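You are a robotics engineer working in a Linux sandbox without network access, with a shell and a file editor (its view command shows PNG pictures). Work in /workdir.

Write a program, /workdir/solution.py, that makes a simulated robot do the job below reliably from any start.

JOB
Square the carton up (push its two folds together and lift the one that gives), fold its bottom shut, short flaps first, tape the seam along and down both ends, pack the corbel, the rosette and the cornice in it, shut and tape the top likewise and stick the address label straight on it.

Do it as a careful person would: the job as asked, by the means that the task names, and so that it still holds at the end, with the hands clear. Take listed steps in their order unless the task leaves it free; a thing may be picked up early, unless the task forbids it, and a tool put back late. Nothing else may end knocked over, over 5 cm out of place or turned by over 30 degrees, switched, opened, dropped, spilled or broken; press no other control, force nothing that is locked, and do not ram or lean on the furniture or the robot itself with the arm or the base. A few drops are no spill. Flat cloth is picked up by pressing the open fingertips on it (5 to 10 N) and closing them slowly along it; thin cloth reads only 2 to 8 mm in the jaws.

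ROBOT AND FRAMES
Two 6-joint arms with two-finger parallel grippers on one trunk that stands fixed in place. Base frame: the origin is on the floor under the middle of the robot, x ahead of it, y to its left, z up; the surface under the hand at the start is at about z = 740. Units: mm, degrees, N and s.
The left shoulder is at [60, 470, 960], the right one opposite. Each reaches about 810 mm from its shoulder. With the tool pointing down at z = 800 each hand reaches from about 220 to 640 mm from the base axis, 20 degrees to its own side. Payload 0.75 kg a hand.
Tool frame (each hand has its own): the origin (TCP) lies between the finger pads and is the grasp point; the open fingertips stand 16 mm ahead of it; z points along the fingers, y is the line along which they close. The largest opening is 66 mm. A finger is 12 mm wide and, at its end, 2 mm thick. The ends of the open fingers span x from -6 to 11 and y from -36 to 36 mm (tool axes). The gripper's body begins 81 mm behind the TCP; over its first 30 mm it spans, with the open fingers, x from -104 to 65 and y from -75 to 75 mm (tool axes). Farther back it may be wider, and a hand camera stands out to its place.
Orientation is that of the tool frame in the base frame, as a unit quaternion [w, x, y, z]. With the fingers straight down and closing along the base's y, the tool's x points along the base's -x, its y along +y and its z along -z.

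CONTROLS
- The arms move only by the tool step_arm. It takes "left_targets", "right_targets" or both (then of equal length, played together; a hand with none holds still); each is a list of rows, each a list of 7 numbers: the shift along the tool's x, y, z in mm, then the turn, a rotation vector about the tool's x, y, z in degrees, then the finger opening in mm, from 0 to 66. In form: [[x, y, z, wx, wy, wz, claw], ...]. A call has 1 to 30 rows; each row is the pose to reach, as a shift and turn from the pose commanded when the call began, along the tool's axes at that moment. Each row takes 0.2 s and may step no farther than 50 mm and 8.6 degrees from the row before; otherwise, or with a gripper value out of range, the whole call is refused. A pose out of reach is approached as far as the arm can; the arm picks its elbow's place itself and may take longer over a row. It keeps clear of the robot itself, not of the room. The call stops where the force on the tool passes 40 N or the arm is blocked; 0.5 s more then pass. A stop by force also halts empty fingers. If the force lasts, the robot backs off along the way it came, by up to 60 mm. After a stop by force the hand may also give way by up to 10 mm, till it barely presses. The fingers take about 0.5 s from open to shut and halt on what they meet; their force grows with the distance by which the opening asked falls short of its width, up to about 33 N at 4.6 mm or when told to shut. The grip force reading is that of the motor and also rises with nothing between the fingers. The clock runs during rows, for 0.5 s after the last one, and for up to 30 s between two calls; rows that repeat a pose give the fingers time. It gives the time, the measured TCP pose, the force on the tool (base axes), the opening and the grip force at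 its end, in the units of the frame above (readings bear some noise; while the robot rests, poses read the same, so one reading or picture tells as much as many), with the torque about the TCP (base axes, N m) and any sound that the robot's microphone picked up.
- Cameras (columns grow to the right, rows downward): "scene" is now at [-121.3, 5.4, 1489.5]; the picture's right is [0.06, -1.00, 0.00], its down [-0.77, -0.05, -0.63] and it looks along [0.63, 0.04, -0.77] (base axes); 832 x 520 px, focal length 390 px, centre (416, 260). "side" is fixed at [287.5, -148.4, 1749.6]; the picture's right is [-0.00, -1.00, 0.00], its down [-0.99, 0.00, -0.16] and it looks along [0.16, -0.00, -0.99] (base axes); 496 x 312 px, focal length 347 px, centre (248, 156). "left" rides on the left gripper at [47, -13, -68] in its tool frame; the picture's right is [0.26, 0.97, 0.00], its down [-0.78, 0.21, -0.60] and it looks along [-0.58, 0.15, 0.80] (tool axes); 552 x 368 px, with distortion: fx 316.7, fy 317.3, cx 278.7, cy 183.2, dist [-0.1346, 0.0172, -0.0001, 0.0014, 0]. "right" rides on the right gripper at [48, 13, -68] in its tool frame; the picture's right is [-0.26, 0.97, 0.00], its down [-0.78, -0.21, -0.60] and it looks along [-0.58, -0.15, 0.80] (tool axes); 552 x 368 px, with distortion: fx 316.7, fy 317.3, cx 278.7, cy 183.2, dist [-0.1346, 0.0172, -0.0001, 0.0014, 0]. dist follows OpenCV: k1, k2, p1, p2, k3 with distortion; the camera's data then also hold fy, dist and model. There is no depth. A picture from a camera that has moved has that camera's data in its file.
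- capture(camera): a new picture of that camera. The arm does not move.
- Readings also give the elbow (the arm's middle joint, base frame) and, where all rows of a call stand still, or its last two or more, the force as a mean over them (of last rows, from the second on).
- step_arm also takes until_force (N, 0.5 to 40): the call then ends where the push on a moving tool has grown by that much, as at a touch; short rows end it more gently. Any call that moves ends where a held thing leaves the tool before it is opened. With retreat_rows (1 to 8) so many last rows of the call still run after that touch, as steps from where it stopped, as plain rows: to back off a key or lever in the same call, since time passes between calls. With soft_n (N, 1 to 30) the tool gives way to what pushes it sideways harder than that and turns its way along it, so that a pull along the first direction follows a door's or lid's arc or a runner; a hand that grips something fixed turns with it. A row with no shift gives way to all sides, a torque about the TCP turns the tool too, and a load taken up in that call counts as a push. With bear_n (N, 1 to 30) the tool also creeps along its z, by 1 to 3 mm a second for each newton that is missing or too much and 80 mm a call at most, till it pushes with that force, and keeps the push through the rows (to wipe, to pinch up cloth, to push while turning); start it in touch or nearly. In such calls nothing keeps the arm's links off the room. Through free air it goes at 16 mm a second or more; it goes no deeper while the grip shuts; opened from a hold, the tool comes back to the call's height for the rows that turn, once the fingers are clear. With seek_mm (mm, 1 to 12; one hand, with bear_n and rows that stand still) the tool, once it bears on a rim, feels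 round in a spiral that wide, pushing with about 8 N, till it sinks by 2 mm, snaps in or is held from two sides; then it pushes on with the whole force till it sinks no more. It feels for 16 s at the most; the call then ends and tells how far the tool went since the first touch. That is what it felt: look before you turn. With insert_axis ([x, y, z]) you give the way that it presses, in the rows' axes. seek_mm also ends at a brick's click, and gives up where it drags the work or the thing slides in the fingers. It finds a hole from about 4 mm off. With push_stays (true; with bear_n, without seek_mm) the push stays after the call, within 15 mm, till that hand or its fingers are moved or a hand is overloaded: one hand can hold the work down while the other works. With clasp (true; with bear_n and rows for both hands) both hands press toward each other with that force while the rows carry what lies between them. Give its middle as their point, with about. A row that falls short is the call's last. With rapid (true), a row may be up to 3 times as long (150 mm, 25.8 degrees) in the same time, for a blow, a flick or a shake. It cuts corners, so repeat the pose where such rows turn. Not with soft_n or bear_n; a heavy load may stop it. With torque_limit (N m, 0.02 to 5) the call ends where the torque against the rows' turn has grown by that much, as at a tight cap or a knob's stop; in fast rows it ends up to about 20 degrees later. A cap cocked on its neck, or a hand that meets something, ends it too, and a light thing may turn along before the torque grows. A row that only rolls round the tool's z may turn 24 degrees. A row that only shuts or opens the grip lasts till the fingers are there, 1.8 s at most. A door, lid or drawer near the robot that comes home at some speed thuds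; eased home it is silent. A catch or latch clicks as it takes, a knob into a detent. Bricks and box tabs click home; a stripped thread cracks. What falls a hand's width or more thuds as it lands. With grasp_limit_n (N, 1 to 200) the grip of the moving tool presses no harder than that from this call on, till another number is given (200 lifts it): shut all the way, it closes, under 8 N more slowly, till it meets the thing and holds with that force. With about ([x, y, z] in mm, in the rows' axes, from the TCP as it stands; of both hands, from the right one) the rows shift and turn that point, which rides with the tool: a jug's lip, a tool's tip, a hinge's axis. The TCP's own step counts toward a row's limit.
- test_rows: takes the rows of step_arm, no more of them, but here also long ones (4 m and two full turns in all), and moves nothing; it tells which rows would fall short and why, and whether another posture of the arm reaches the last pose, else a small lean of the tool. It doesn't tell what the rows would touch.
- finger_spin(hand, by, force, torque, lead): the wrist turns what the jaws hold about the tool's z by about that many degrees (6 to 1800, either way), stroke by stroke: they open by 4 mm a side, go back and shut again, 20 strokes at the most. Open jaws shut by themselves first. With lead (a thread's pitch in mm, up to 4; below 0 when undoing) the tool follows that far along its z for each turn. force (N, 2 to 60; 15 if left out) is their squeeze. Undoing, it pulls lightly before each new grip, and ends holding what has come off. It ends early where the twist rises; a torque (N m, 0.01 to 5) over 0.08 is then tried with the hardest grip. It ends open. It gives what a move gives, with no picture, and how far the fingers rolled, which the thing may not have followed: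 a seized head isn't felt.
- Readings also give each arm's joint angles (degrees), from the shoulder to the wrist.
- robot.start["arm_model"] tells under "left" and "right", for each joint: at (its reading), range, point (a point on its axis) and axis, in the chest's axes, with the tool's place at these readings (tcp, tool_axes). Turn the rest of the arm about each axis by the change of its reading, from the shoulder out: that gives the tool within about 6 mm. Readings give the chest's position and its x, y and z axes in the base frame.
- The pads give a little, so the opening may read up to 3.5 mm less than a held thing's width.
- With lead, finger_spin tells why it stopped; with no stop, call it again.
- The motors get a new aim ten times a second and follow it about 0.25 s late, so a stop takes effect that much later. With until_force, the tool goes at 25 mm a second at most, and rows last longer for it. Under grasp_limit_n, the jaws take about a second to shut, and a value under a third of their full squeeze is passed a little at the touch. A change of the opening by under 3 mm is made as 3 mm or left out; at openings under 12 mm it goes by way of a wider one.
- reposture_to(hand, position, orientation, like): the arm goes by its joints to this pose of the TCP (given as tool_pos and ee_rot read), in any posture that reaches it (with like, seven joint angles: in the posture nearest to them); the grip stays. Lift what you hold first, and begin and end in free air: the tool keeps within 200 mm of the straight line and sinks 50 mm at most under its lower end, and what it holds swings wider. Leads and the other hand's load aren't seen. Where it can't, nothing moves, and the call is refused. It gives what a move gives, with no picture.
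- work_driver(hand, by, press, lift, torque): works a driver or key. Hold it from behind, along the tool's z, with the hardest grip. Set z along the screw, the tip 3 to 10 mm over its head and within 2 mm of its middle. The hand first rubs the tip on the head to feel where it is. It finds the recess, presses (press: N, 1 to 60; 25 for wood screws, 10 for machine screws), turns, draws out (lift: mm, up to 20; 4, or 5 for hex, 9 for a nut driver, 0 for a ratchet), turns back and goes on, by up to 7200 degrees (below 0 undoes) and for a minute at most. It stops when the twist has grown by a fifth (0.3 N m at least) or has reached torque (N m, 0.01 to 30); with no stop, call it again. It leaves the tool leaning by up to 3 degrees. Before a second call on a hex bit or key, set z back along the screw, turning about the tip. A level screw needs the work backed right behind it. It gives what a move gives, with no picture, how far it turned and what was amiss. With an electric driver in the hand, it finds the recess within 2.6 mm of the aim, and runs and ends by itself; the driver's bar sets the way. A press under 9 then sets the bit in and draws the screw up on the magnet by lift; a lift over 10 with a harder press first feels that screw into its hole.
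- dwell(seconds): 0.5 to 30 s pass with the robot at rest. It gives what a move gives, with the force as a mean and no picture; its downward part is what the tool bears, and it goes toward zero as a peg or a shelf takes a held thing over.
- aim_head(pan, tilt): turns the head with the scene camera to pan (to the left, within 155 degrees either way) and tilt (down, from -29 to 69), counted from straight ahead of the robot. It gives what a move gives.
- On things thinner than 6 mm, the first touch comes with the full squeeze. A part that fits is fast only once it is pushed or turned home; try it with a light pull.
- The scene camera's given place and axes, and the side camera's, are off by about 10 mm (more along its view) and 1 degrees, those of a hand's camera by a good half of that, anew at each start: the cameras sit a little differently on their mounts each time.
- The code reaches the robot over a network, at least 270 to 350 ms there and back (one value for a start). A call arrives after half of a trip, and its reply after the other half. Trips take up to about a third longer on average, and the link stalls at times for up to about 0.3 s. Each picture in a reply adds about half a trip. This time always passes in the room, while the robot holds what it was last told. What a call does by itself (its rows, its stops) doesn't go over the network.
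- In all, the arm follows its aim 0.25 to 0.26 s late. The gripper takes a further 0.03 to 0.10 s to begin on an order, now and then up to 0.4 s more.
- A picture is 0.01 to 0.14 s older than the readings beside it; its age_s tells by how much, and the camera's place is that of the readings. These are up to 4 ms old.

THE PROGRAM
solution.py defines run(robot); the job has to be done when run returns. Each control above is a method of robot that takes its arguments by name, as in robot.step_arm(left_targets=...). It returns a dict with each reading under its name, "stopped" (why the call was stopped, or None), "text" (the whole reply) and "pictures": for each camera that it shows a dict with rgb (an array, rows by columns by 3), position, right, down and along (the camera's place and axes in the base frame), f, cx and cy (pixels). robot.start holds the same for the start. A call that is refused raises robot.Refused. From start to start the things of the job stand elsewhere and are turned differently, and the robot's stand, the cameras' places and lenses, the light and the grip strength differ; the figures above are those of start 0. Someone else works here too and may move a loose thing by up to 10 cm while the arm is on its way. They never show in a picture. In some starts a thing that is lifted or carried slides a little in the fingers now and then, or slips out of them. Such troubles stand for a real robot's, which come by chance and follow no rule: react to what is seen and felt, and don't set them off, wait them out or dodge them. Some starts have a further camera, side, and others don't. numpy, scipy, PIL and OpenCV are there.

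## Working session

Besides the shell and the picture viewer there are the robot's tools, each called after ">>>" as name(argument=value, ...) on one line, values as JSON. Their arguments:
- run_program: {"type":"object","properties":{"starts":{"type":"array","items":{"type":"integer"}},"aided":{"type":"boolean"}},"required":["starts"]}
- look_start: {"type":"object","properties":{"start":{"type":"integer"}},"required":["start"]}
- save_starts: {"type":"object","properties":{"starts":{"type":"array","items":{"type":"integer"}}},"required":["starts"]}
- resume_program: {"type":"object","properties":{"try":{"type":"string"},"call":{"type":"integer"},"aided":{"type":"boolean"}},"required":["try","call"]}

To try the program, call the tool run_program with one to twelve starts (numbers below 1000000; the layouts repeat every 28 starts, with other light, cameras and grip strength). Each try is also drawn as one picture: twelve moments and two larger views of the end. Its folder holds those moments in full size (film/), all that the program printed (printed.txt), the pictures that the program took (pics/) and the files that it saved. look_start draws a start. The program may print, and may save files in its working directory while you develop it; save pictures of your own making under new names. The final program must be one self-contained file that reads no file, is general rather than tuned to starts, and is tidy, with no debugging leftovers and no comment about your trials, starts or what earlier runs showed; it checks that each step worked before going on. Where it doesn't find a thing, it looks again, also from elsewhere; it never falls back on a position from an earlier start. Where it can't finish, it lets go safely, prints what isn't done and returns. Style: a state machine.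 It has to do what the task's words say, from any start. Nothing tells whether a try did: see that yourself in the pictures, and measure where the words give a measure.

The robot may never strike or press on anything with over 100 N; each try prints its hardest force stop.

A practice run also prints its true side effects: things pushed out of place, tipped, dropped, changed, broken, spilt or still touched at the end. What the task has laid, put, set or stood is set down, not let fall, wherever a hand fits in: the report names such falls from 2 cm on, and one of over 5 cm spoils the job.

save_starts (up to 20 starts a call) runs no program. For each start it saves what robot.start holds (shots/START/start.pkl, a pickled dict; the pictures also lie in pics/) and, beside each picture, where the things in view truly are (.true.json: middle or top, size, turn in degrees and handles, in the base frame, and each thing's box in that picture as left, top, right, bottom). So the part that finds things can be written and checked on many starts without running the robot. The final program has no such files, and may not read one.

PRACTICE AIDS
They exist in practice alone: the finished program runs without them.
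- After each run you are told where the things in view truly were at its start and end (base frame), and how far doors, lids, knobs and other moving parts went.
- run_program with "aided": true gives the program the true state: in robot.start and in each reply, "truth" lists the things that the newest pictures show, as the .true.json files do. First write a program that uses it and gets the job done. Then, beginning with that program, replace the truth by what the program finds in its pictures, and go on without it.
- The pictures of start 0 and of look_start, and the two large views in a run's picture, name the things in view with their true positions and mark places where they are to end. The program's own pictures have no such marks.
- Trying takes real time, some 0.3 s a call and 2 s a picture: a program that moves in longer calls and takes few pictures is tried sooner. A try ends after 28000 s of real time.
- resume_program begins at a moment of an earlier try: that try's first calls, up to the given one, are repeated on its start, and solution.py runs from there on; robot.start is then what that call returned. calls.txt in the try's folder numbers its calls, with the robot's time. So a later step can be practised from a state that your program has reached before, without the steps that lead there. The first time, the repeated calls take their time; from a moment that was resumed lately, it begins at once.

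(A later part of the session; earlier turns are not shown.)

```bash
cd /workdir && cat src/job.py
```

```text
REST = {"left": tip((330, 400, 1030), aim(-10, 10)), "right": tip((330, -490, 1030), aim(0, 10))}
HEIGHT = {"carton": TABLE, "gun": TABLE + 29, "cornice": TABLE, "rosette": TABLE, "corbel": TABLE, "label": TABLE + 75}
SLOT = {"corbel": (0, -130), "rosette": (55, 0), "cornice": (0, 115)}
WIDTH = {"corbel": 42.0, "rosette": 52.0, "cornice": 44.0}
SHIFTS = {"corbel": (0, -14, 14, -26), "rosette": (0, -10), "cornice": (0, -18, 18, -34)}
PRESS_SPOT = {"corbel": (21, 0, 26), "rosette": (0, 0, 21), "cornice": (0, 6, 33)}
# For packing each piece: the grasp's shift and lean, the fingertips' place along the carton and under its rim, their tilt.
PACKING = {"corbel": (24, 14, 48, -60, 14), "rosette": (21, 12, -3, -70, 0), "cornice": (37, 26, -3, -63, 0)}
LYING = pose(np.zeros(3), np.c_[-EY, EZ, -EX])
CAMERA_STAND = pose(vec(30, 0, -85))
GUN_DROOP = 38
GUN_GRASP, GUN_HOLD = pose(vec(-192, 32, -7)), pose(vec(-198, 32, -12), from_rotvec(vec(1, -43, -3)) @ aim(180))


class Grasp:
    """A way to take a piece by its long sides: from which end, how far along it, and how askew, leant and tilted."""

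    def __init__(self, hand, end, shift, askew, lean, tilt):
        self.hand, self.end, self.shift, self.askew, self.lean, self.tilt = hand, end, shift, askew, lean, tilt
        self.height = 6.0 + 32 * abs(cs(tilt)[1]) + 0.04 * lean
        self.cost = abs(askew) / 2.5 + abs(lean - 12) / 7 + abs(tilt) / 1.2 + abs(shift) / 9

    def on(self, place):
        s, n = self.shift * vec(*cs(self.end))
        return Frame(place).tip(s, n, self.height, self.end + self.askew, self.lean, 0, self.tilt)

    def holding(self, foot, heading):
        """The tool's pose with the piece standing level at foot, the fingers leaning toward heading."""
        return Frame(placed(*foot, heading)).tip(self.shift, 0, self.height, 0, self.lean)

    def parking(self, name):
        return self.holding(vec(*SLOT[name], DECK), -90 * SIDE[self.hand])


def over_deck(arm, T):
    """A pose raised as far as the robot keeps its fingers from its own deck."""
    return raised(T, max(0.0, DECK + 8 - tip_of(arm.as_read(T))[2])) if T[0, 3] < 190 else T


class Job:
    """The state machine: each state does a step, checks it and names the next state."""

    def __init__(self, robot):
        self.rig = Rig(robot)
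        self.eyes = Eyes(self.rig)
        self.ways = Ways(self.rig, self.eyes)
        self.left, self.right = self.rig.left, self.rig.right
        self.state, self.failures, self.packed = "survey", {}, []
        self.gun_home = self.gun_hold = None

    def step(self):
        try:
            self.state = getattr(self, self.state)()
        except Trouble as trouble:
            self.failures[self.state] = self.failures.get(self.state, 0) + 1
            raise

    # Looking

    def rest(self, *hands):
        for hand in hands or SIDE:
            if gap(self.rig.arms[hand].want, REST[hand])[0] > 30:
                self.ways.transit(hand, REST[hand], grip=66, within=8)

    def view_from(self, hand, point, back=190.0, height=950.0):
        """Holds a hand's camera where it overlooks a point."""
        heading = bearing(hand, point)
        radius = np.clip(np.hypot(*(point - shoulder(hand))[:2]) - back, 230, 470)
        self.ways.transit(hand, tip((*(shoulder(hand)[:2] + radius * vec(*cs(heading))), height), aim(heading, 14)), grip=66, within=8)

    def vantages(self):
        """Takes one picture of the table after another, from ever other places."""
        self.rest()
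        for pan, tilt in ((-8, 53), (-25, 48), (10, 48)):
            self.rig.robot.aim_head(pan=pan, tilt=tilt)
            yield self.eyes.glance("scene")
        self.rig.robot.aim_head(pan=-8, tilt=53)
        for hand, point in (("right", (560, -450)), ("right", (480, -150)), ("left", (520, 0)), ("left", (300, 0))):
            self.view_from(hand, vec(*point, TABLE), 260, 1000)
            yield self.eyes.glance(hand)
            self.rest()

    def find(self, *names):
        missing = list(names)
        for name in names:
            self.eyes.forget(name)
        for _ in self.vantages():
            missing = [name for name in missing if not (self.eyes.search(name, HEIGHT[name])
                                                        or name in ITEMS and self.eyes.search(name, DECK))]
            if not missing:
                return
        raise Trouble("cannot find the " + ", the ".join(missing))

    def survey(self):
        for hand in SIDE:
            if not self.eyes.calibrate(hand, Camera(self.rig.robot.start["pictures"][hand])):
                self.rest(hand)
                self.eyes.calibrate(hand, self.rig.look(hand))
        self.find(*SOUGHT)
        for hand in SIDE:
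            self.view_from(hand, self.eyes.places["carton"][:3, 3])
            if "carton" not in self.eyes.look(hand, *SOUGHT):
                raise Trouble("the carton is not where it was seen")
            self.rest(hand)
        self.eyes.look("scene", *SOUGHT)
        self.ways.edge = Chart(self.eyes.view, TABLE, [ROBOT_DECK]).near_edge()
        self.ways.back = max([self.ways.edge + 465] + [self.eyes.places[name][0, 3] + 70 for name in ITEMS])
        return "clear_table"

    # Handling the pieces

    def choose_grasp(self, name, place, hands, shifts, leans, usable):
        grasps = [Grasp(*g) for g in itertools.product(hands, range(0, 360, 90 if name == "rosette" else 180), shifts,
                                                       (0, -7, 7, -14, 14), leans, (0, -6, 6))]
        solids = self.ways.obstacles(None, name)
        for grasp in sorted(grasps, key=lambda g: g.cost):
            T, arm = grasp.on(place), self.rig.arms[grasp.hand]
            if at_ease(arm, T) and at_ease(arm, T @ CAMERA_STAND) and usable(grasp):
                poses = [T, T @ pose(-40 * EZ), T @ CAMERA_STAND]
                if self.ways.room(grasp.hand, poses, 66, solids[1:]).min() > 5 \
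                        and self.ways.room(grasp.hand, [T], 66, solids[:1], False)[0] > 12:
                    return grasp
        return None

    def sight(self, hand, name, stand):
        """Brings a hand to the pose that stand gives for a thing's place, and makes sure of that place from there."""
        for _ in range(3):
            self.ways.transit(hand, stand(self.eyes.places[name]), grip=66, within=4)
            if not self.eyes.look(hand, name):
                break
            if gap(self.rig.arms[hand].at, stand(self.eyes.places[name]))[0] < 25:
                return True
        self.find(name)
        return False

    def take(self, name, grasp):
        """Picks a piece up; False if it turns out to be elsewhere."""
        rig, hand, arm = self.rig, grasp.hand, self.rig.arms[grasp.hand]
        if not self.sight(hand, name, lambda place: grasp.on(place) @ CAMERA_STAND):
            return False
        rig.go(**{hand: grasp.on(self.eyes.places[name]) @ pose(vec(5, 0, -48))}, speed=100, within=3)
        self.eyes.look(hand, name)
        T = over_deck(arm, grasp.on(self.eyes.places[name]))
        rig.go(**{hand: T @ pose(-30 * EZ)}, speed=80, within=1)
        stop = rig.move(**{hand: T}, speed=60, hold=1, may_stop=True) or (inv(arm.at) @ T)[2, 3] > 7
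        if not stop:
            rig.settle(hand, within=3, rounds=2)
        if stop or not WIDTH[name] - 6 < rig.fingers(hand, 0) < WIDTH[name] + 8:
            rig.fingers(hand, 66)
            rig.move(**{hand: arm.want @ pose(-60 * EZ)}, speed=80)
            raise Trouble(f"the grip missed the {name}")
        hold = inv(grasp.holding(np.zeros(3), grasp.end))
        arm.cargo, arm.load = apply(hold, np.vstack([s.corners for s in ITEMS[name].solids])), 1.0
        self.eyes.forget(name)
        rig.go(**{hand: lifted(arm, arm.want, 45)}, speed=100, within=9)
        return True

    def put(self, hand, T):
        """Sets what a hand holds down at T, coming from above."""
        arm = self.rig.arms[hand]
        self.rig.go(**{hand: raised(T, 14)}, speed=90)
        self.rig.move(**{hand: over_deck(arm, T)}, speed=40, hold=1)
        arm.cargo, arm.load = np.zeros((0, 3)), 0.0
        self.rig.fingers(hand, 66)

    def park(self, name, grasp):
        hand, foot, heading = grasp.hand, vec(*SLOT[name], DECK), -90 * SIDE[grasp.hand]
        T = grasp.parking(name)
        self.ways.transit(hand, lifted(self.rig.arms[hand], T, 55), within=9)
        if self.rig.arms[hand].opening < WIDTH[name] - 8:
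            raise Trouble(f"the {name} slipped out")
        self.put(hand, T)
        self.eyes.expect(name, placed(*foot, heading - grasp.end), lying(5, 4))
        self.rig.go(**{hand: [T @ pose(-50 * EZ), T @ CAMERA_STAND]}, speed=120, within=9)
        if not self.eyes.look(hand, name):
            self.find(name)

    def parking_grasp(self, name, place):
        return self.choose_grasp(name, place, SIDE, SHIFTS[name], range(2, 45, 6),
                                 lambda grasp: at_ease(self.rig.arms[grasp.hand], grasp.parking(name)))

    def draw_near(self, name):
        """Drags a piece that no grasp reaches, with the fingertips on its top, to where one does."""
        place, solids = self.eyes.places[name], self.ways.obstacles(None, name)
        spot = apply(place, PRESS_SPOT[name])
        for lean, hand in itertools.product(range(14, 51, 6), SIDE):
            arm, stand = self.rig.arms[hand], inv(place) @ tip(spot, aim(bearing(hand, spot), lean))
            if at_ease(arm, place @ stand) and self.ways.room(hand, [place @ stand], 66, solids)[0] > 8:
                break
        else:
            raise Trouble(f"the {name} is out of reach")
        if not self.sight(hand, name, lambda place: place @ stand @ CAMERA_STAND):
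            return
        place, corners = self.eyes.places[name], np.vstack([s.corners for s in ITEMS[name].solids]) + 4 * EZ

        def worth(way):
            room = clearance(np.array([apply(place, corners) + way * u for u in (0.3, 0.6, 1)]), solids[1:]).min()
            if room < 0 or not at_ease(arm, shifted(place @ stand, way)):
                return min(room, 0) - 100
            grasp = self.parking_grasp(name, shifted(place, way))
            return 0.3 * min(room, 15) - (grasp.cost if grasp else 30 + 0.1 * way[0])
        way = max((d * vec(*cs(a), 0) for d in (45, 85) for a in range(100, 261, 20)), key=worth)
        T = place @ stand
        self.rig.go(**{hand: T @ pose(-20 * EZ)}, grips={hand: 0 if name == "corbel" else 20}, speed=100)
        self.rig.bear({hand: [T, shifted(T, way)]}, 5)
        self.eyes.expect(name, shifted(place, 0.8 * way), lying(15, 14))
        self.rig.go(**{hand: raised(arm.want, 20)}, within=9)
        self.rig.go(**{hand: arm.want @ CAMERA_STAND}, grips={hand: 66}, within=9)
        if not self.eyes.look(hand, name):
            self.find(name)

    def clear_table(self):
        """Stands the pieces on the robot's deck, out of the carton's way."""
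        waiting = [name for name in ITEMS if self.eyes.places[name][2, 3] < DECK - 20]
        if not waiting:
            return "lay_out"
        grasps = {name: self.parking_grasp(name, self.eyes.places[name]) for name in waiting}
        name = min(waiting, key=lambda name: grasps[name].cost if grasps[name] else 99)
        if grasps[name] is None:
            self.rest()
            self.draw_near(name)
        else:
            self.rest(self.rig.other(grasps[name].hand).hand)
            if self.take(name, grasps[name]):
                self.park(name, grasps[name])
        return "clear_table"

    # Squaring the carton up

    def lane(self):
        """How far to the left the carton has to be for the right hand to fit between it and the tape gun."""
        return np.clip(max(s.corners[:, 1].max() for s in GUN.at(self.eyes.places["gun"])) + 318, -125, -85)

    def lay_out(self):
        """Slides the flat carton, under the fingertips of both hands, to where there is room round it."""
        rig, eyes = self.rig, self.eyes
        self.rest()
        if "carton" not in eyes.look("scene", "carton", "gun", "label"):
            self.find("carton")
        feeder, y = FEEDER.moved(eyes.places["label"]).corners, self.lane()
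        x = min(440, feeder[:, 0].min() - 138) if feeder[:, 1].max() > y - 195 else 440
        start, goal = eyes.places["carton"], placed(max(x, self.ways.edge + 90), y, TABLE, 0)
        if gap(start, goal)[0] < 18 and gap(start, goal)[1] < 6:
            return "square_up"
        middle = placed(min(start[0, 3], goal[0, 3]), y, TABLE, 0)
        places = [start] + dense([start, middle, goal], 12, 2)
        spots = {"left": vec(0, 140, 9), "right": vec(0, -110, 10.5)}
        paths = {hand: [easiest(rig.arms[hand], apply(T, spots[hand])) for T in places] for hand in SIDE}
        for hand in SIDE:
            self.ways.transit(hand, paths[hand][0] @ pose(-20 * EZ), grip=30)
        rig.bear(paths, 6)
        rig.move(raised(self.left.want, 60), raised(self.right.want, 60))
        eyes.expect("carton", goal, lying(15, 5))
        return "lay_out"

    def square_up(self):
        """Pushes the two folds together, lifts the right one till it gives, and carries it up over its wall."""
        rig, left, right = self.rig, self.left, self.right
        stands = {"left": lambda place, n, z: Frame(place).tip(0, 183 + n, z, -90, 38, -90),
                  "right": lambda place, n, z: Frame(place).tip(0, -183.5 - n, 3 + z, 90, 40)}
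        places = {}
        for hand, stand in stands.items():
            if not self.sight(hand, "carton", lambda place: stand(place, 35, 60)):
                return "lay_out"
            places[hand] = self.eyes.places["carton"]
        rig.go(*[stands[hand](places[hand], 11, 14) for hand in SIDE], grips={"left": 0, "right": 50}, speed=80)
        for hand in SIDE:
            rig.touch(hand, stands[hand](places[hand], 11, 3), (0, 0, -2), 15)
        across = Frame(places["left"]).vector(0, 1, 0)
        left.push, right.push = -4 * across - 3 * EZ, 4 * across - EZ
        rig.move(shifted(left.want, -11 * across), shifted(right.want, 11 * across), speed=25, hold=2)
        anchor, fold, held = left.want, tip_of(right.at), right.want[:3, :3]
        span = np.linalg.norm(fold - tip_of(left.at))
        for angle, force in ((0, 6), (4, 6), (8, 6), (12, 7), (12, 10), (12, 13), (13, 16), (14, 19), (15, 22)):
            c, s = cs(angle)
            right.push = force * (c * across - s * EZ)
            left.push = -right.push - 3 * EZ
            rig.move(anchor, tip(fold + 2 * across + span * ((1 - c) * across + s * EZ) - 2 * EZ, held), speed=40, hold=2,
                     may_stop=True)
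            if np.linalg.norm(tip_of(right.at) - tip_of(left.at)) < span - 9:
                break
        else:
            raise Trouble("the fold does not give")
        hinge = fold + 150 * across - 4 * EZ
        for angle in (45, 60, 75, 87):
            c, s = cs(angle)
            right.push = 5 * unit((210 + 150 * c) * across - 150 * s * EZ)
            left.push = -right.push * (1, 1, 0) - 2 * EZ
            rig.move(anchor, tip(hinge + 150 * (s * EZ - c * across), held), speed=40)
        right.push, left.push = 3 * across - 12 * EZ, np.zeros(3)
        rig.move(anchor, right.want, hold=2)
        place = Frame(places["left"]).T
        place[:2, 3] = (tip_of(left.at) - 108 * across)[:2]
        rig.move(left=[shifted(anchor, 25 * across + 25 * EZ), shifted(anchor, 50 * across + 110 * EZ)], speed=70)
        self.eyes.expect("carton", raised(place, 76.5) @ LYING, lying(4, 2), carton(UPRIGHT, UPRIGHT, 1))
        if not self.eyes.look("scene", "carton"):
            raise Trouble("the carton has not opened")
        return "wedge"

    def wedge(self):
        """Folds the first short bottom flap part way in, so that the carton cannot fall flat again."""
        rig, place = self.rig, self.eyes.places["carton"]
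        heading = heading_of(place) + 90

        def finger(angle, off):
            d, z = swing(angle, 55, off)
            return tip(apply(place, (d - 106.5, 10, 44 + z)), aim(heading - 25 + angle / 7, 72))
        fold = [finger(angle, 3) for angle in range(0, 91, 15)]
        self.ways.transit("left", raised(finger(0, 45), 50), grip=0)
        rig.go(finger(0, 25))
        self.eyes.glance("left")
        rig.move(fold, speed=60, hold=1)
        rig.move(fold[-2:1:-1] + [finger(20, 30), raised(finger(0, 45), 60)], speed=90)
        self.right.push = np.zeros(3)
        away = Frame(place).vector(1, 0, 0)
        rig.move(right=[shifted(self.right.want, 40 * away + 20 * EZ), shifted(self.right.want, 90 * away + 90 * EZ)], speed=60)
        self.eyes.expect("carton", shifted(place, 8 * away), lying(6, 3), carton((40, 0, 0, 0), UPRIGHT, 7))
        self.rest("left")
        if not self.eyes.look("scene", "carton"):
            raise Trouble("the carton has not stayed open")
        return "stand_up"

    def bench(self, y, heading, height):
        """A place to work on the carton, swung round the left shoulder as far as the table's edge requires."""
        root = pose(shoulder("left"))
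        for angle in range(15):
            place = root @ placed(0, 0, 0, angle) @ inv(root) @ placed(378, y, TABLE + height, heading)
            if place[0, 3] > self.ways.edge + 85:
                break
        return place

    def stand_up(self):
        """Pinches the wall that lies on top at its bottom flap and stands the carton on its other end."""
        rig, right = self.rig, self.right

        def pinch(place, back=0.0):
            lean = 90 - min(18.0, 0.25 * back)
            return tip(apply(place, (9, 75.5 + 0.12 * max(back - 80, 0), 36 + back)), aim(heading_of(place) + 90, lean, -90))
        self.ways.transit("right", pinch(self.eyes.places["carton"], 120), grip=66, within=4)
        self.eyes.align("right", "carton")
        place, goal = self.eyes.places["carton"], self.bench(-85, -65, 124)
        rig.go(right=pinch(place, 105), speed=80)
        rig.go(right=[pinch(place, back) for back in (75, 50, 25, 0)], speed=80, grips={"right": 50})
        rig.fingers("right", 0)
        start, end = tip_of(right.want), apply(goal, (9, 75.5, 36))
        h0, h1 = heading_of(place) + 90, heading_of(goal) + 90
        path = [tip(start + (end - start) * u + (70 * math.sin(math.pi * u) ** 0.6 + 15 * u) * EZ,
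                    aim(h0 + (h1 - h0) * u, 90 * np.clip(1.125 - u / 0.8, 0, 1), -90)) for u in np.linspace(0, 0.999, 21)[1:]]
        right.load = 0.9
        rig.go(right=path, speed=100)
        rig.touch("right", tip(end + 3 * EZ, aim(h1, 0, -90)), (0, 0, -1.5))
        right.load = 0.0
        self.eyes.expect("carton", goal, lying(6, 3))
        if not self.eyes.look("scene", "carton"):
            raise Trouble("the carton does not stand")
        return "crease_first"
```

```bash
cd /workdir && cat src/job3.py src/shapes.py src/space.py; cat lg.sh v.sh
```

```text
    # Packing

    def pinch_wall(self):
        """Takes the nearer long wall and its upright flap between the right fingers."""
        rig = self.rig
        self.ways.transit("right", self.rim().tip(0, -76.5, 115), grip=66, within=4)
        self.eyes.align("right", "carton")
        rig.go(right=self.rim().tip(0, -76.5, 85), speed=80, within=4)
        rig.go(right=self.rim().tip(0, -76.5, -10), speed=80, grips={"right": 50}, within=3)
        rig.fingers("right", 0)

    def to_bench(self):
        self.rest("left")
        self.pinch_wall()
        self.swing_carton(self.bench(-125, -41, 51), 0)
        self.let_go("right", self.rim().tip(0, -76.5, 110), 50)
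        self.see_carton()
        return "pack"

    def pack(self):
        """Takes the next piece and sets it down in the carton, the hand leaning so that it fits between the flaps."""
        rig, right = self.rig, self.right
        if len(self.packed) == len(ITEMS):
            return "fold_top"
        name = list(ITEMS)[len(self.packed)]
        shift, lean, s, z, tilt = PACKING[name]
        grasp = self.choose_grasp(name, self.eyes.places[name], ["right"], (shift,), (lean,), lambda grasp: not grasp.tilt)
        if grasp is None:
            raise Trouble(f"the {name} is out of reach")
        if not self.take(name, grasp):
            return "pack"

        def stowing(height, short=0):
            return self.rim().tip(s - short, 46, z + height, 90, 26, 0, -tilt)
        self.ways.transit("right", stowing(190, 10), within=4)
        self.see_carton()
        rig.go(right=stowing(110, 10), speed=100, within=3)
        rig.go(right=stowing(14, 10), speed=80, within=4)
        if right.opening < WIDTH[name] - 8:
            raise Trouble(f"the {name} slipped out")
        rig.move(right=stowing(10), speed=40)
        rig.touch("right", stowing(4), -1.5 * EZ, 9)
        right.cargo, right.load = np.zeros((0, 3)), 0.0
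        self.let_go("right", [stowing(40, 4), stowing(180, 10)], WIDTH[name] + 11)
        self.packed.append(name)
        return "pack"

    # Shutting the top

    def hold_far_end(self, retreat):
        """Folds the far short flap in with the right hand, which leans so as to hold it clear of the long flaps."""
        rig, left, right = self.rig, self.left, self.right

        def folding(angle, radius, off):
            inward, z = swing(angle, radius, off)
            return self.rim().tip(107 - inward, -15, z - 4, 172, 26 + angle / 4)
        self.ways.transit("right", folding(0, 100, 25), grip=0, within=4)
        rig.go(right=folding(0, 56, 22), speed=80)
        for angles in ((0, 15, 30), (45, 60), (75, 90, 96)):
            c, s = cs(min(angles[-1], 90))
            left.push, right.push = self.rim().vector(5 * c, 0, 0), 4.5 * self.rim().vector(-c, 0, -s)
            rig.move(left.want, [folding(angle, 52 - angle / 10, 7) for angle in angles], speed=60)
        self.let_go("left", retreat)
        self.see_carton((95, 95, 0, 0), SHUT, (5, 3))

    def fold_top(self):
        self.pinch_wall()
        retreat = self.crease(0, 1)
        self.let_go("right", self.rim().tip(0, -76.5, 110), 50)
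        self.hold_far_end(retreat)
        self.fold_far_flap()
        self.let_go("right", [self.right.want @ pose(-25 * EZ), self.rim().tip(125, -20, 100, 168, 30)], 0)
        self.see_carton((95, 95, 90, 0), SHUT, (5, 3))
        self.ways.transit("right", self.rim().tip(60, -75, 110, -90, 0, -90), grip=50, within=4)
        self.rig.go(right=self.rim().tip(60, -72, 60, -90, 0, -90), speed=80)
        self.fold_near_flap(self.rim())
        self.rest("right")
        self.see_carton(SHUT, SHUT, (5, 3))
        return "tape_top"

    def tape_top(self):
        self.tape()
        self.rest()
        self.see_carton(doubt=(8, 4))
        return "take_label"


WARM, PALE, PINK, DARK = (1.0, 0.0, -0.8), (0.5, 0.3, 0.2), (1.2, -0.6, -0.3), (-0.33, -0.34, -0.33)


def finger_solids(opening, grow=0.0, length=70.0):
    def ring(side, d):
        x0, x1 = -1.75 - 0.354 * d - grow, 7.78 + 0.203 * d + grow
        inner, outer = opening / 2 - 1.09 + 0.096 * d - grow, opening / 2 + 0.4 + 0.43 * d + grow
        return [(x, side * y, 16.0 - d) for x, y in ((x0, inner), (x1, inner), (x1, outer), (x0, outer))]
    return [Solid(ring(side, -grow), ring(side, length)) for side in (-1, 1)]


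def extruded(profile, y):
    return Solid(*[[(x, side, z) for x, z in profile] for side in y])


CORBEL = Shape([block((-42.5, -34), (-24, 24), (0, 50)),
                extruded([(-34, 0), (-5, 0), (-5, 37), (-17, 46.5), (-26, 46), (-34, 42)], (-21, 21)),
                extruded([(-5, 0), (10, 0), (10, 28), (-5, 37)], (-21, 21)),
                extruded([(10, 0), (42.5, 0), (42.5, 19), (30, 24), (10, 28)], (-21, 21))], PALE, doubt=0.6)
CORNICE = Shape([block((-55, 55), (-22, 22), (0, 18.5)), block((-54.5, 54.5), (5, 22), (18.5, 34))]
                + [block((x - 6.5, x + 6.5), (-14.5, 5), (18.5, 29)) for x in range(-42, 43, 21)], WARM)
ROSETTE = Shape([block((-26, 26), (-26, 26), (0, 21))], PINK)
FLAT = Shape([block((-48, 48), (-30, 181.5), (0, 3)), block((-124, 124), (-27, 177), (0, 3)),
              block((-120, 120), (-177, -33), (0, 3)), block((-44, 44), (30, 181.5), (6, 9)),
              block((-120, 120), (33, 178), (6, 9)), block((-48, 48), (-180.5, 30), (7.5, 10.5)),
              block((-124, 124), (-177, 28), (7.5, 10.5))], WARM, 0.3)
LABEL = Shape([block((-38, 38), (-57, 57), (-0.3, 0))], PALE, 0.0)
FEEDER = block((-62, 62), (-36, 88), (-75, -2))
HANDLE = [(24, -16), (38, -16), (42, -12), (42, 12), (38, 16), (24, 16), (20, 12), (20, -12)]
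GUN = Shape([drum(-104.5, 58, 54, (-24, 24), 24), Solid(*[[(x, y, z) for y, z in HANDLE] for x in (-296, -164)]),
             drum(0, 0, 12, (-24, 24), 10)], (1.0, -0.4, -0.6), 0.4, 0.3)
ITEMS = {"corbel": CORBEL, "rosette": ROSETTE, "cornice": CORNICE}
ROBOT_DECK = block((-130, 190), (-700, 700), (790, DECK - 1))
UPRIGHT, SHUT = (0, 0, 0, 0), (90, 90, 90, 90)


def carton(upper, lower, skew=0.0):
    """The opened carton about its middle. For each end, the angles of its flaps at -s, +s, +n and -n."""
    solids = []
    for k, (heading, out, wide, high) in enumerate(((180, 105, 75, 44), (0, 105, 75, 44), (90, 75, 105, 48), (-90, 75, 105, 48))):
        wall = pose(out * vec(*cs(heading), 0), turn(EZ, heading))
        solids.append(block((-1.5, 1.5), (-wide - 1.5, wide + 1.5), (-high, high)).moved(wall))
        for end, angle in ((1, upper[k]), (-1, lower[k])):
            flap = block((-1.5, 1.5), (3 - wide, wide - 3), (0, 76 * end))
            solids.append(flap.moved(wall @ pose(end * high * EZ, turn(EY, -end * angle))))
    shear = np.eye(4)
    shear[:2, 1] = cs(skew)[::-1]
    return Shape([s.moved(shear) for s in solids], WARM, 0.5, 0.3)


def arm_solids(arm, grow=7.0):
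    joints = forward(arm.hand, arm.q)[1]
    boxes = (((-22, 22), (-75, 75), (-135, -81)), ((-105, 0), (-25, 25), (-149, -98)),
             ((0, 65), (-28, 28), (-100, -59)), ((-35, 35), (-38, 38), (-233, -135)))
    hand = [block(*[(a - grow, b + grow) for a, b in box]) for box in boxes] + finger_solids(arm.opening, 0.6 * grow, 95.0)
    return [rod(joints[0] - 130 * EZ, joints[0], 63 + grow), rod(joints[0], joints[2], 68 + grow),
            rod(joints[2], joints[3], 48 + grow)] + [s.moved(arm.at) for s in hand]


TABLE, DECK = 740.0, 833.0


def cs(degrees):
    return math.cos(math.radians(degrees)), math.sin(math.radians(degrees))


def tip(point, R):
    """The tool pose that has the middle between the fingertips at a point."""
    return pose(np.asarray(point, float) - 16.0 * R[:, 2], R)


def tip_of(T):
    return T[:3, 3] + 16.0 * T[:3, 2]


def raised(T, height):
    return shifted(T, height * EZ)


def heading_of(T):
    return math.degrees(math.atan2(T[1, 0], T[0, 0]))


def placed(x, y, z, heading):
    return pose(vec(x, y, z), turn(EZ, heading))


def bearing(hand, point):
    d = point - shoulder(hand)
    return math.degrees(math.atan2(d[1], d[0]))


def lattice(x, y, z, step=19.0):
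    """Points on the faces of a box."""
    axes = [np.linspace(a, b, max(2, math.ceil(abs(b - a) / step) + 1)) for a, b in (x, y, z)]
    P = np.stack(np.meshgrid(*axes, indexing="ij"), -1).reshape(-1, 3)
    return P[((P == P.min(0)) | (P == P.max(0))).any(1)]


BODY = np.vstack([lattice((-22, 22), (-75, 75), (-135, -81)), lattice((-104, -66), (-24, 24), (-137, -98)),
                  lattice((28, 65), (-28, 28), (-100, -60)), lattice((-32, 32), (-32, 32), (-225, -135), 32.0)])


def fingers_at(opening):
    """Points on the outer corners of both fingers, in the tool frame."""
    return np.array([(a * (6 + 0.3 * d), b * (opening / 2 + 2 + 0.27 * d), 16.0 - d)
                     for d in (0, 8, 16, 30, 45, 60, 80) for a in (-1, 0, 1) for b in (-1, 1)])


def clearance(points, solids):
    """For each set of points, its least distance from the solids."""
    return np.min([(points @ s.normals.T - s.offsets).max(-1).min(-1) for s in solids], axis=0)


def swing(angle, radius, off):
    """How far inward of its hinge and how high a point is that stands off the outer face of a folding flap."""
    c, s = cs(angle)
    return radius * s - off * c, radius * c + off * s


class Frame:
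    """Coordinates on a thing: s along its heading, n to the left of that, z up from a level on it."""

    def __init__(self, foot, level=0.0):
        self.heading = heading_of(foot)
        self.T = placed(*(foot[:3, 3] + level * EZ), self.heading)

    def point(self, s, n, z):
        return apply(self.T, vec(s, n, z))

    def vector(self, s, n, z):
        return self.T[:3, :3] @ vec(s, n, z)

    def tip(self, s, n, z, heading=0.0, lean=0.0, roll=0.0, tilt=0.0):
        """Fingertips at a point; a tilt tips the fingers to the left of their heading."""
        h = self.heading + heading
        return tip(self.point(s, n, z), turn(vec(*cs(h), 0), tilt) @ aim(h, lean, roll))
#!/bin/bash
# lg.sh RUN [from-call] [exclude regex]: terse logs of a run
cd /workdir; for d in $(ls -d runs/${1}*); do echo "#### $d"; awk -v f=${2:-0} 'f==0{p=1} /^== /{if($2>=f)p=1} p||/TROUBLE|STOP/' $d/log.txt | grep -Ev "${3:-zzzz}" | cut -c1-${W:-190}; tail -3 $d/printed.txt; done
#!/bin/bash
# v.sh [pattern] [cols] [scale] [first] [last] [crop]: log and montage of the newest run (OV=1: overlays)
cd /workdir/tmp; rm -f m1.png; R=${RUN:+$(ls -d ../runs/$RUN* | tail -1)}; R=${R:-$(ls -d ../runs/* | tail -1)}; [ -z "$Q" ] && { cat $R/log.txt | grep -v "${X:-zzzz}" | cut -c1-${W:-200}; tail -5 $R/printed.txt; }
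python3 - "$R" "$@" <<'P'
import sys,glob,os,re
from PIL import Image
import numpy as np
from mont import mont
a=sys.argv[1:]+[None]*6
ov=os.environ.get('OV')
fs=[f for f in sorted(glob.glob(f'{a[0]}/ov_*.jpg' if ov else f'{a[0]}/pics/*.png')) if not os.path.basename(f).startswith('000_') and re.search(a[1] or '',os.path.basename(f))][int(a[4] or 0):int(a[5] or 999)]
ims=[]
for f in fs:
    im=Image.open(f).convert('RGB')
    if not ov: im=Image.fromarray((255*(np.array(im)/255.)**0.7).astype(np.uint8))
    if 'scene' in f: im=im.crop(eval(a[6]) if a[6] else (140,60,692,428))
    elif 'side' not in f: im=im.rotate(180)
    ims.append(im)
if ims: mont(ims,'m1.png',int(a[2] or 4),float(a[3] or 0.8),labels=[os.path.basename(f)[:-4] for f in fs])
P
```

```bash
cd /workdir; cat src/dev.py
```

```text
import pickle, os, time, sys, glob, traceback
from PIL import Image, ImageDraw
np.set_printoptions(precision=1, suppress=True, linewidth=200)
_LOG = open('log.txt', 'w')
def say(*a):
    print(*a, file=_LOG, flush=True)
def ints(v): return '(' + ' '.join(str(int(round(x))) for x in v) + ')'

class Spy:
    """Counts calls and keeps the newest truth."""
    def __init__(self, robot, n=0):
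        self.r, self.n, self.start, self.Refused = robot, n, robot.start, robot.Refused
        self.truth = {}
        self.note(robot.start)
    def note(self, rep):
        for t in rep.get('truth') or []:
            self.truth[t['name']] = dict(t, n=self.n)
    def __getattr__(self, name):
        def f(**kw):
            self.n += 1
            rep = getattr(self.r, name)(**kw)
            self.note(rep)
            if 'bear_n' in kw: say('   bear', rep['text'].split('left joints allow')[-1][-330:].replace('\n', ' | '))
            if rep.get('stopped'): say('   STOP', self.n, [l[:95] for l in rep['text'].split('\n') if 'stopped' in l], where())
            for l in rep['text'].split('\n'):
                if 'sound' in l or 'heard' in l and 'rip' not in l or 'short' in l: say('   ', self.n, l[:200], where())
            return rep
        return f
def where():
    return ' '.join(f'{f.name}:{f.lineno}' for f in traceback.extract_stack() if JOB0 < f.lineno < JOB1 and f.filename == HERE and f.name != 'step')
HERE = where.__code__.co_filename
_src = open(HERE).read().split('\n')
JOB0 = [i for i, l in enumerate(_src) if l.startswith('REST = ')][0]; JOB1 = [i for i, l in enumerate(_src) if l.startswith('import pickle, os')][0]

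def carton_state(spy):
    t = spy.truth
    c = t.get('carton', {})
    s = f"c{ints(c.get('centre',[]))} y{c.get('yaw')} t{c.get('tilt')}{'' if c.get('n')==spy.n else '?'} "
    k = 'carton left wall'
    if k in t: s += f"L={t[k]['now']:.0f}{'' if t[k]['n']==spy.n else '?'} "
    for e in ('bottom', 'top'):
        s += e[0] + '['
        for w in ('left', 'right', 'front', 'back'):
            k = f'carton {w} {e} flap'
            s += (f"{t[k]['now']:.0f}{'' if t[k]['n']==spy.n else '?'} " if k in t else '- ')
        s = s[:-1] + '] '
    return s

def show(rig, tag, cams=('scene',)):
    for c in cams: rig.look(c)
    say(f'#{rig.robot.n} {tag}:', carton_state(rig.robot), '|', *[f"{h[0]} e{ints(a.at[:3,3]-a.want[:3,3])} F{ints(a.force)}" for h, a in rig.arms.items()])

def true_place(spy, name, T, shape):
    t = spy.truth; key = {'gun': 'red tape gun', 'label': 'address label', 'address': 'address label'}.get(name, name)
    if key not in t: return None
    a = t[key]; old = '' if a['n'] == spy.n else '?'
    if name == 'carton':
        if shape is FLAT: return vec(*(vec(*a['centre'][:2]) + 75 * vec(*cs(a['yaw']))), 740), wrap(a['yaw'] + 90 - heading_of(T)), old
        b = t.get('carton back wall')
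        if b is None: return None
        return (vec(*a['centre']) + b['centre']) / 2, wrap(a['yaw'] - heading_of(T), 180), old + ('' if b['n'] == spy.n else '?')
    if name == 'gun': G = gun_true(spy, T); return G[:3, 3], gap(G, T)[1], old
    return vec(*a['centre'][:2], a['foot_top_z'][0] + (key == 'address label')), wrap(a['yaw'] - heading_of(T), 90 if name == 'rosette' else 360), old

_fit, _spot, _glance = Eyes.fit, Eyes.spot, Eyes.glance
OV = {}
def fit_logged(self, name, *a):
    f = _fit(self, name, *a)
    if not a or f.quality > OV['fit'].quality + 0.05: OV['fit'] = f
    return f
def spot_logged(self, name, *a, **k):
    before = self.places[name]; ok = _spot(self, name, *a, **k); f = OV['fit']; T = self.places[name]; spy = self.rig.robot
    tr = true_place(spy, name, T, self.shapes[name])
    if len(f.outline.local) > 5:
        say(f"  {spy.n} {self.source[0]} {name} {'ok' if ok else 'NO'} q{f.quality:.2f} n{f.count:.0f} at{ints(T[:3,3])} h{heading_of(T):.0f} tw{ints(f.twist)}" + (f" err{ints(T[:3,3]-tr[0])} {-tr[1]:.0f}{tr[2]}" if tr else '') + (' ' + carton_state(spy) if name == 'carton' and self.shapes[name] is not FLAT else ''))
        d = ImageDraw.Draw(OV['im']); o = f.outline
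        o.place(T if ok else f.T); off, s, sh = f.view.edges(o, f.shape, 2)
        for p, k, e in zip(o.pixels + .5, s, off): d.rectangle([p[0]-.5, p[1]-.5, p[0]+.4, p[1]+.4], fill=((0, 255, 0) if ok else (255, 255, 0)) if k > .4 and abs(e) < 1.5 else (255, 0, 0))
        OV['im'].save(OV['name'], quality=90)
    return ok
def glance_logged(self, source):
    _glance(self, source)
    OV['im'] = Image.fromarray((255 * (self.view.camera.rgb / 255.) ** 0.7).astype(np.uint8)); OV['name'] = f'ov_{self.rig.robot.n:04d}_{source}.jpg'
    OV['im'].save(OV['name'], quality=90)
    pickle.dump((plain(self, {}), self.view.camera.__dict__, self.view.free > 0, self.rig.robot.truth), open(f'eye_{self.rig.robot.n:04d}.pkl', 'wb'))
Eyes.fit, Eyes.spot, Eyes.glance = fit_logged, spot_logged, glance_logged

def plain(o, memo):
    for k, v in globals().items():
        if v is o and isinstance(o, (Shape, Solid)): return ('__global', k)
    if isinstance(o, dict): return {k: plain(v, memo) for k, v in o.items()}
    if isinstance(o, list): return [plain(v, memo) for v in o]
    if type(o).__name__ in ('Spy', 'View', 'Fake'): return None
    if type(o).__name__ in globals() and hasattr(o, '__dict__'):
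        if id(o) in memo: return ('__ref', id(o))
        memo[id(o)] = 1
        return ('__obj', type(o).__name__, id(o), {k: plain(v, memo) for k, v in o.__dict__.items() if k != 'reply'})
    return o
def unplain(o, memo):
    if isinstance(o, dict): return {k: unplain(v, memo) for k, v in o.items()}
    if isinstance(o, list): return [unplain(v, memo) for v in o]
    if isinstance(o, tuple) and o and isinstance(o[0], str):
        if o[0] == '__global': return globals()[o[1]]
        if o[0] == '__ref': return memo[o[1]]
        if o[0] == '__obj':
            x = memo[o[2]] = object.__new__(globals()[o[1]]); x.__dict__.update(unplain(o[3], memo)); return x
    return o
def mark(job, name=None):
    n = job.rig.robot.n
    pickle.dump((plain(job, {}), job.rig.robot.truth), open(f'mark_{n:04d}.pkl', 'wb'))
    say(f'== {n} t{job.rig.clock:.0f} {name or job.state}')
def resume(robot, spec=None):
    """Finds the mark that matches the moment at which the program is started."""
    st = robot.start; found = []
    for f in sorted(glob.glob(f'/workdir/runs/{spec or "*"}*/mark_0*.pkl'))[::-1]:
        p, truth = pickle.load(open(f, 'rb')); r = p[3]['rig'][3]
        if abs(r['clock'] - st['clock']) < 4 and all(np.abs(r[h][3]['reading'][:3, 3] - st[h + '_tool_pos']).max() < 1.0 for h in SIDE):
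            found.append((abs(r['clock'] - st['clock']), -len(found), f, p, truth))
    _, _, f, p, truth = min(found, key=lambda x: (round(x[0], 1), -x[1]))
    job = unplain(p, {}); job.rig.robot = Spy(robot, int(f[-8:-4])); job.rig.robot.truth = {**truth, **job.rig.robot.truth}
    new = Job(Spy(robot))
    for a, b in ((job, new), (job.left, new.left), (job.right, new.right), (job.eyes, new.eyes), (job.ways, new.ways), (job.rig, new.rig)):
        for k, v in b.__dict__.items(): a.__dict__.setdefault(k, v)
    job.rig.read(st); say('resumed', f); return job
def drive(robot, until=None, spec=None, most=80, state=None):
    job = resume(robot, spec) if robot.start['clock'] > 1 else Job(Spy(robot))
    JOBS[:] = [job]; job.state = state or job.state
    try:
        for _ in range(most):
            if job.state in (None, until) or not hasattr(job, job.state): break
            job.step(); job.rig.wait(0.5); mark(job)
    except Exception as e:
        say('TROUBLE', repr(e), ' '.join(f'{f.name}:{f.lineno}' for f in traceback.extract_tb(e.__traceback__)[2:]))
    say('bias', *[f'{h} {job.eyes.errors[h].round(1)}' for h in ('scene', 'left', 'right')], 'cpu', round(time.process_time()))
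    return job
_take = Job.take
def take_logged(self, name, g):
    say('  take', name, g.hand, 'end', g.end, 'shift', g.shift, 'askew', g.askew, 'lean', g.lean, 'tilt', g.tilt); r = _take(self, name, g)
    say('  opening', self.rig.arms[g.hand].opening); return r
Job.take = take_logged
_touch = Rig.touch
def touch_logged(self, hand, T, push, *a, **k):
    r = _touch(self, hand, T, push, *a, **k); arm = self.arms[hand]
    say('  touch', self.robot.n, hand, r, 'at-T', ints(arm.at[:3, 3] - T[:3, 3]), 'tip', ints(tip_of(arm.at)), 'bias', ints(arm.bias), 'F', ints(arm.force)); return r
Rig.touch = touch_logged
def gun_true(spy, guess):
    from scipy.optimize import least_squares
    t = spy.truth['red tape gun']; c = vec(*t['centre']); d = vec(*t['handles'][0]) - c
    def res(w):
        Rm = guess[:3, :3] @ from_rotvec(w); a = Rm[:, 0]
        return np.r_[Rm @ vec(-93.7, -17.7, 0) - d, 2 * (math.degrees(math.acos(np.clip(Rm[2, 2], -1, 1))) - t['tilt']),
                     2 * math.hypot(a[0], a[1]) * wrap(math.degrees(math.atan2(a[1], a[0])) - t['yaw']) * (abs(a[2]) < 0.9), 0.01 * w]
    return pose(c, guess[:3, :3] @ from_rotvec(least_squares(res, np.zeros(3)).x)) @ pose(vec(140.5, -49.5, 0))
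def DEV_gun(job, rim, read, st):
    if not GUNLOG: return
    rig = job.rig; rig.look('scene'); R = job.right; hold = job.gun_hold; G = gun_true(rig.robot, R.at @ inv(hold)); k = inv(rim.T) @ G; g = inv(G) @ R.at
    say(f'   {rig.robot.n} want{ints(st)} true{ints(k[:3,3]-3*EZ)} read{ints(read)} psi{math.degrees(math.atan2(k[0,0],-k[2,0])):.0f} hold{ints(g[:3,3])}{ints(rotvec(g[:3,:3]@aim(180).T))} est{ints(rotvec(hold[:3,:3]@aim(180).T))}', ' '.join(rig.sounds), carton_state(rig.robot)[:22])
GUNLOG = []
TRACE = {}
JOBS = []
_move, _fingers = Rig.move, Rig.fingers
def traced(rig, hands, extra=''):
    names = [f.name for f in traceback.extract_stack()]
    cams = [c for k, c in TRACE.items() if k in names]
    if not cams or 'transit' in names or 'touch' in names or 'rest' in names: return
    job = JOBS[0]; F = inv(job.rim().T) if 'carton' in job.eyes.places else np.eye(4)
    for c in cams[0]: rig.look(c)
    say(f'   {rig.robot.n}', where().split()[-1], extra, *[f"{h[0]} w{ints(apply(F, tip_of(rig.arms[h].want)))} e{ints(F[:3,:3] @ (tip_of(rig.arms[h].at)-tip_of(rig.arms[h].want)))} F{ints(F[:3,:3] @ rig.arms[h].force)} o{rig.arms[h].opening:.0f}" for h in hands], carton_state(rig.robot) if cams[0] else '')
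def move_logged(self, left=None, right=None, *a, **k):
    r = _move(self, left, right, *a, **k); traced(self, [h for h, p in (('left', left), ('right', right)) if p is not None]); return r
def fingers_logged(self, hand, *a, **k):
    r = _fingers(self, hand, *a, **k); traced(self, [hand], f'op{r}'); return r
Rig.move, Rig.fingers = move_logged, fingers_logged
```

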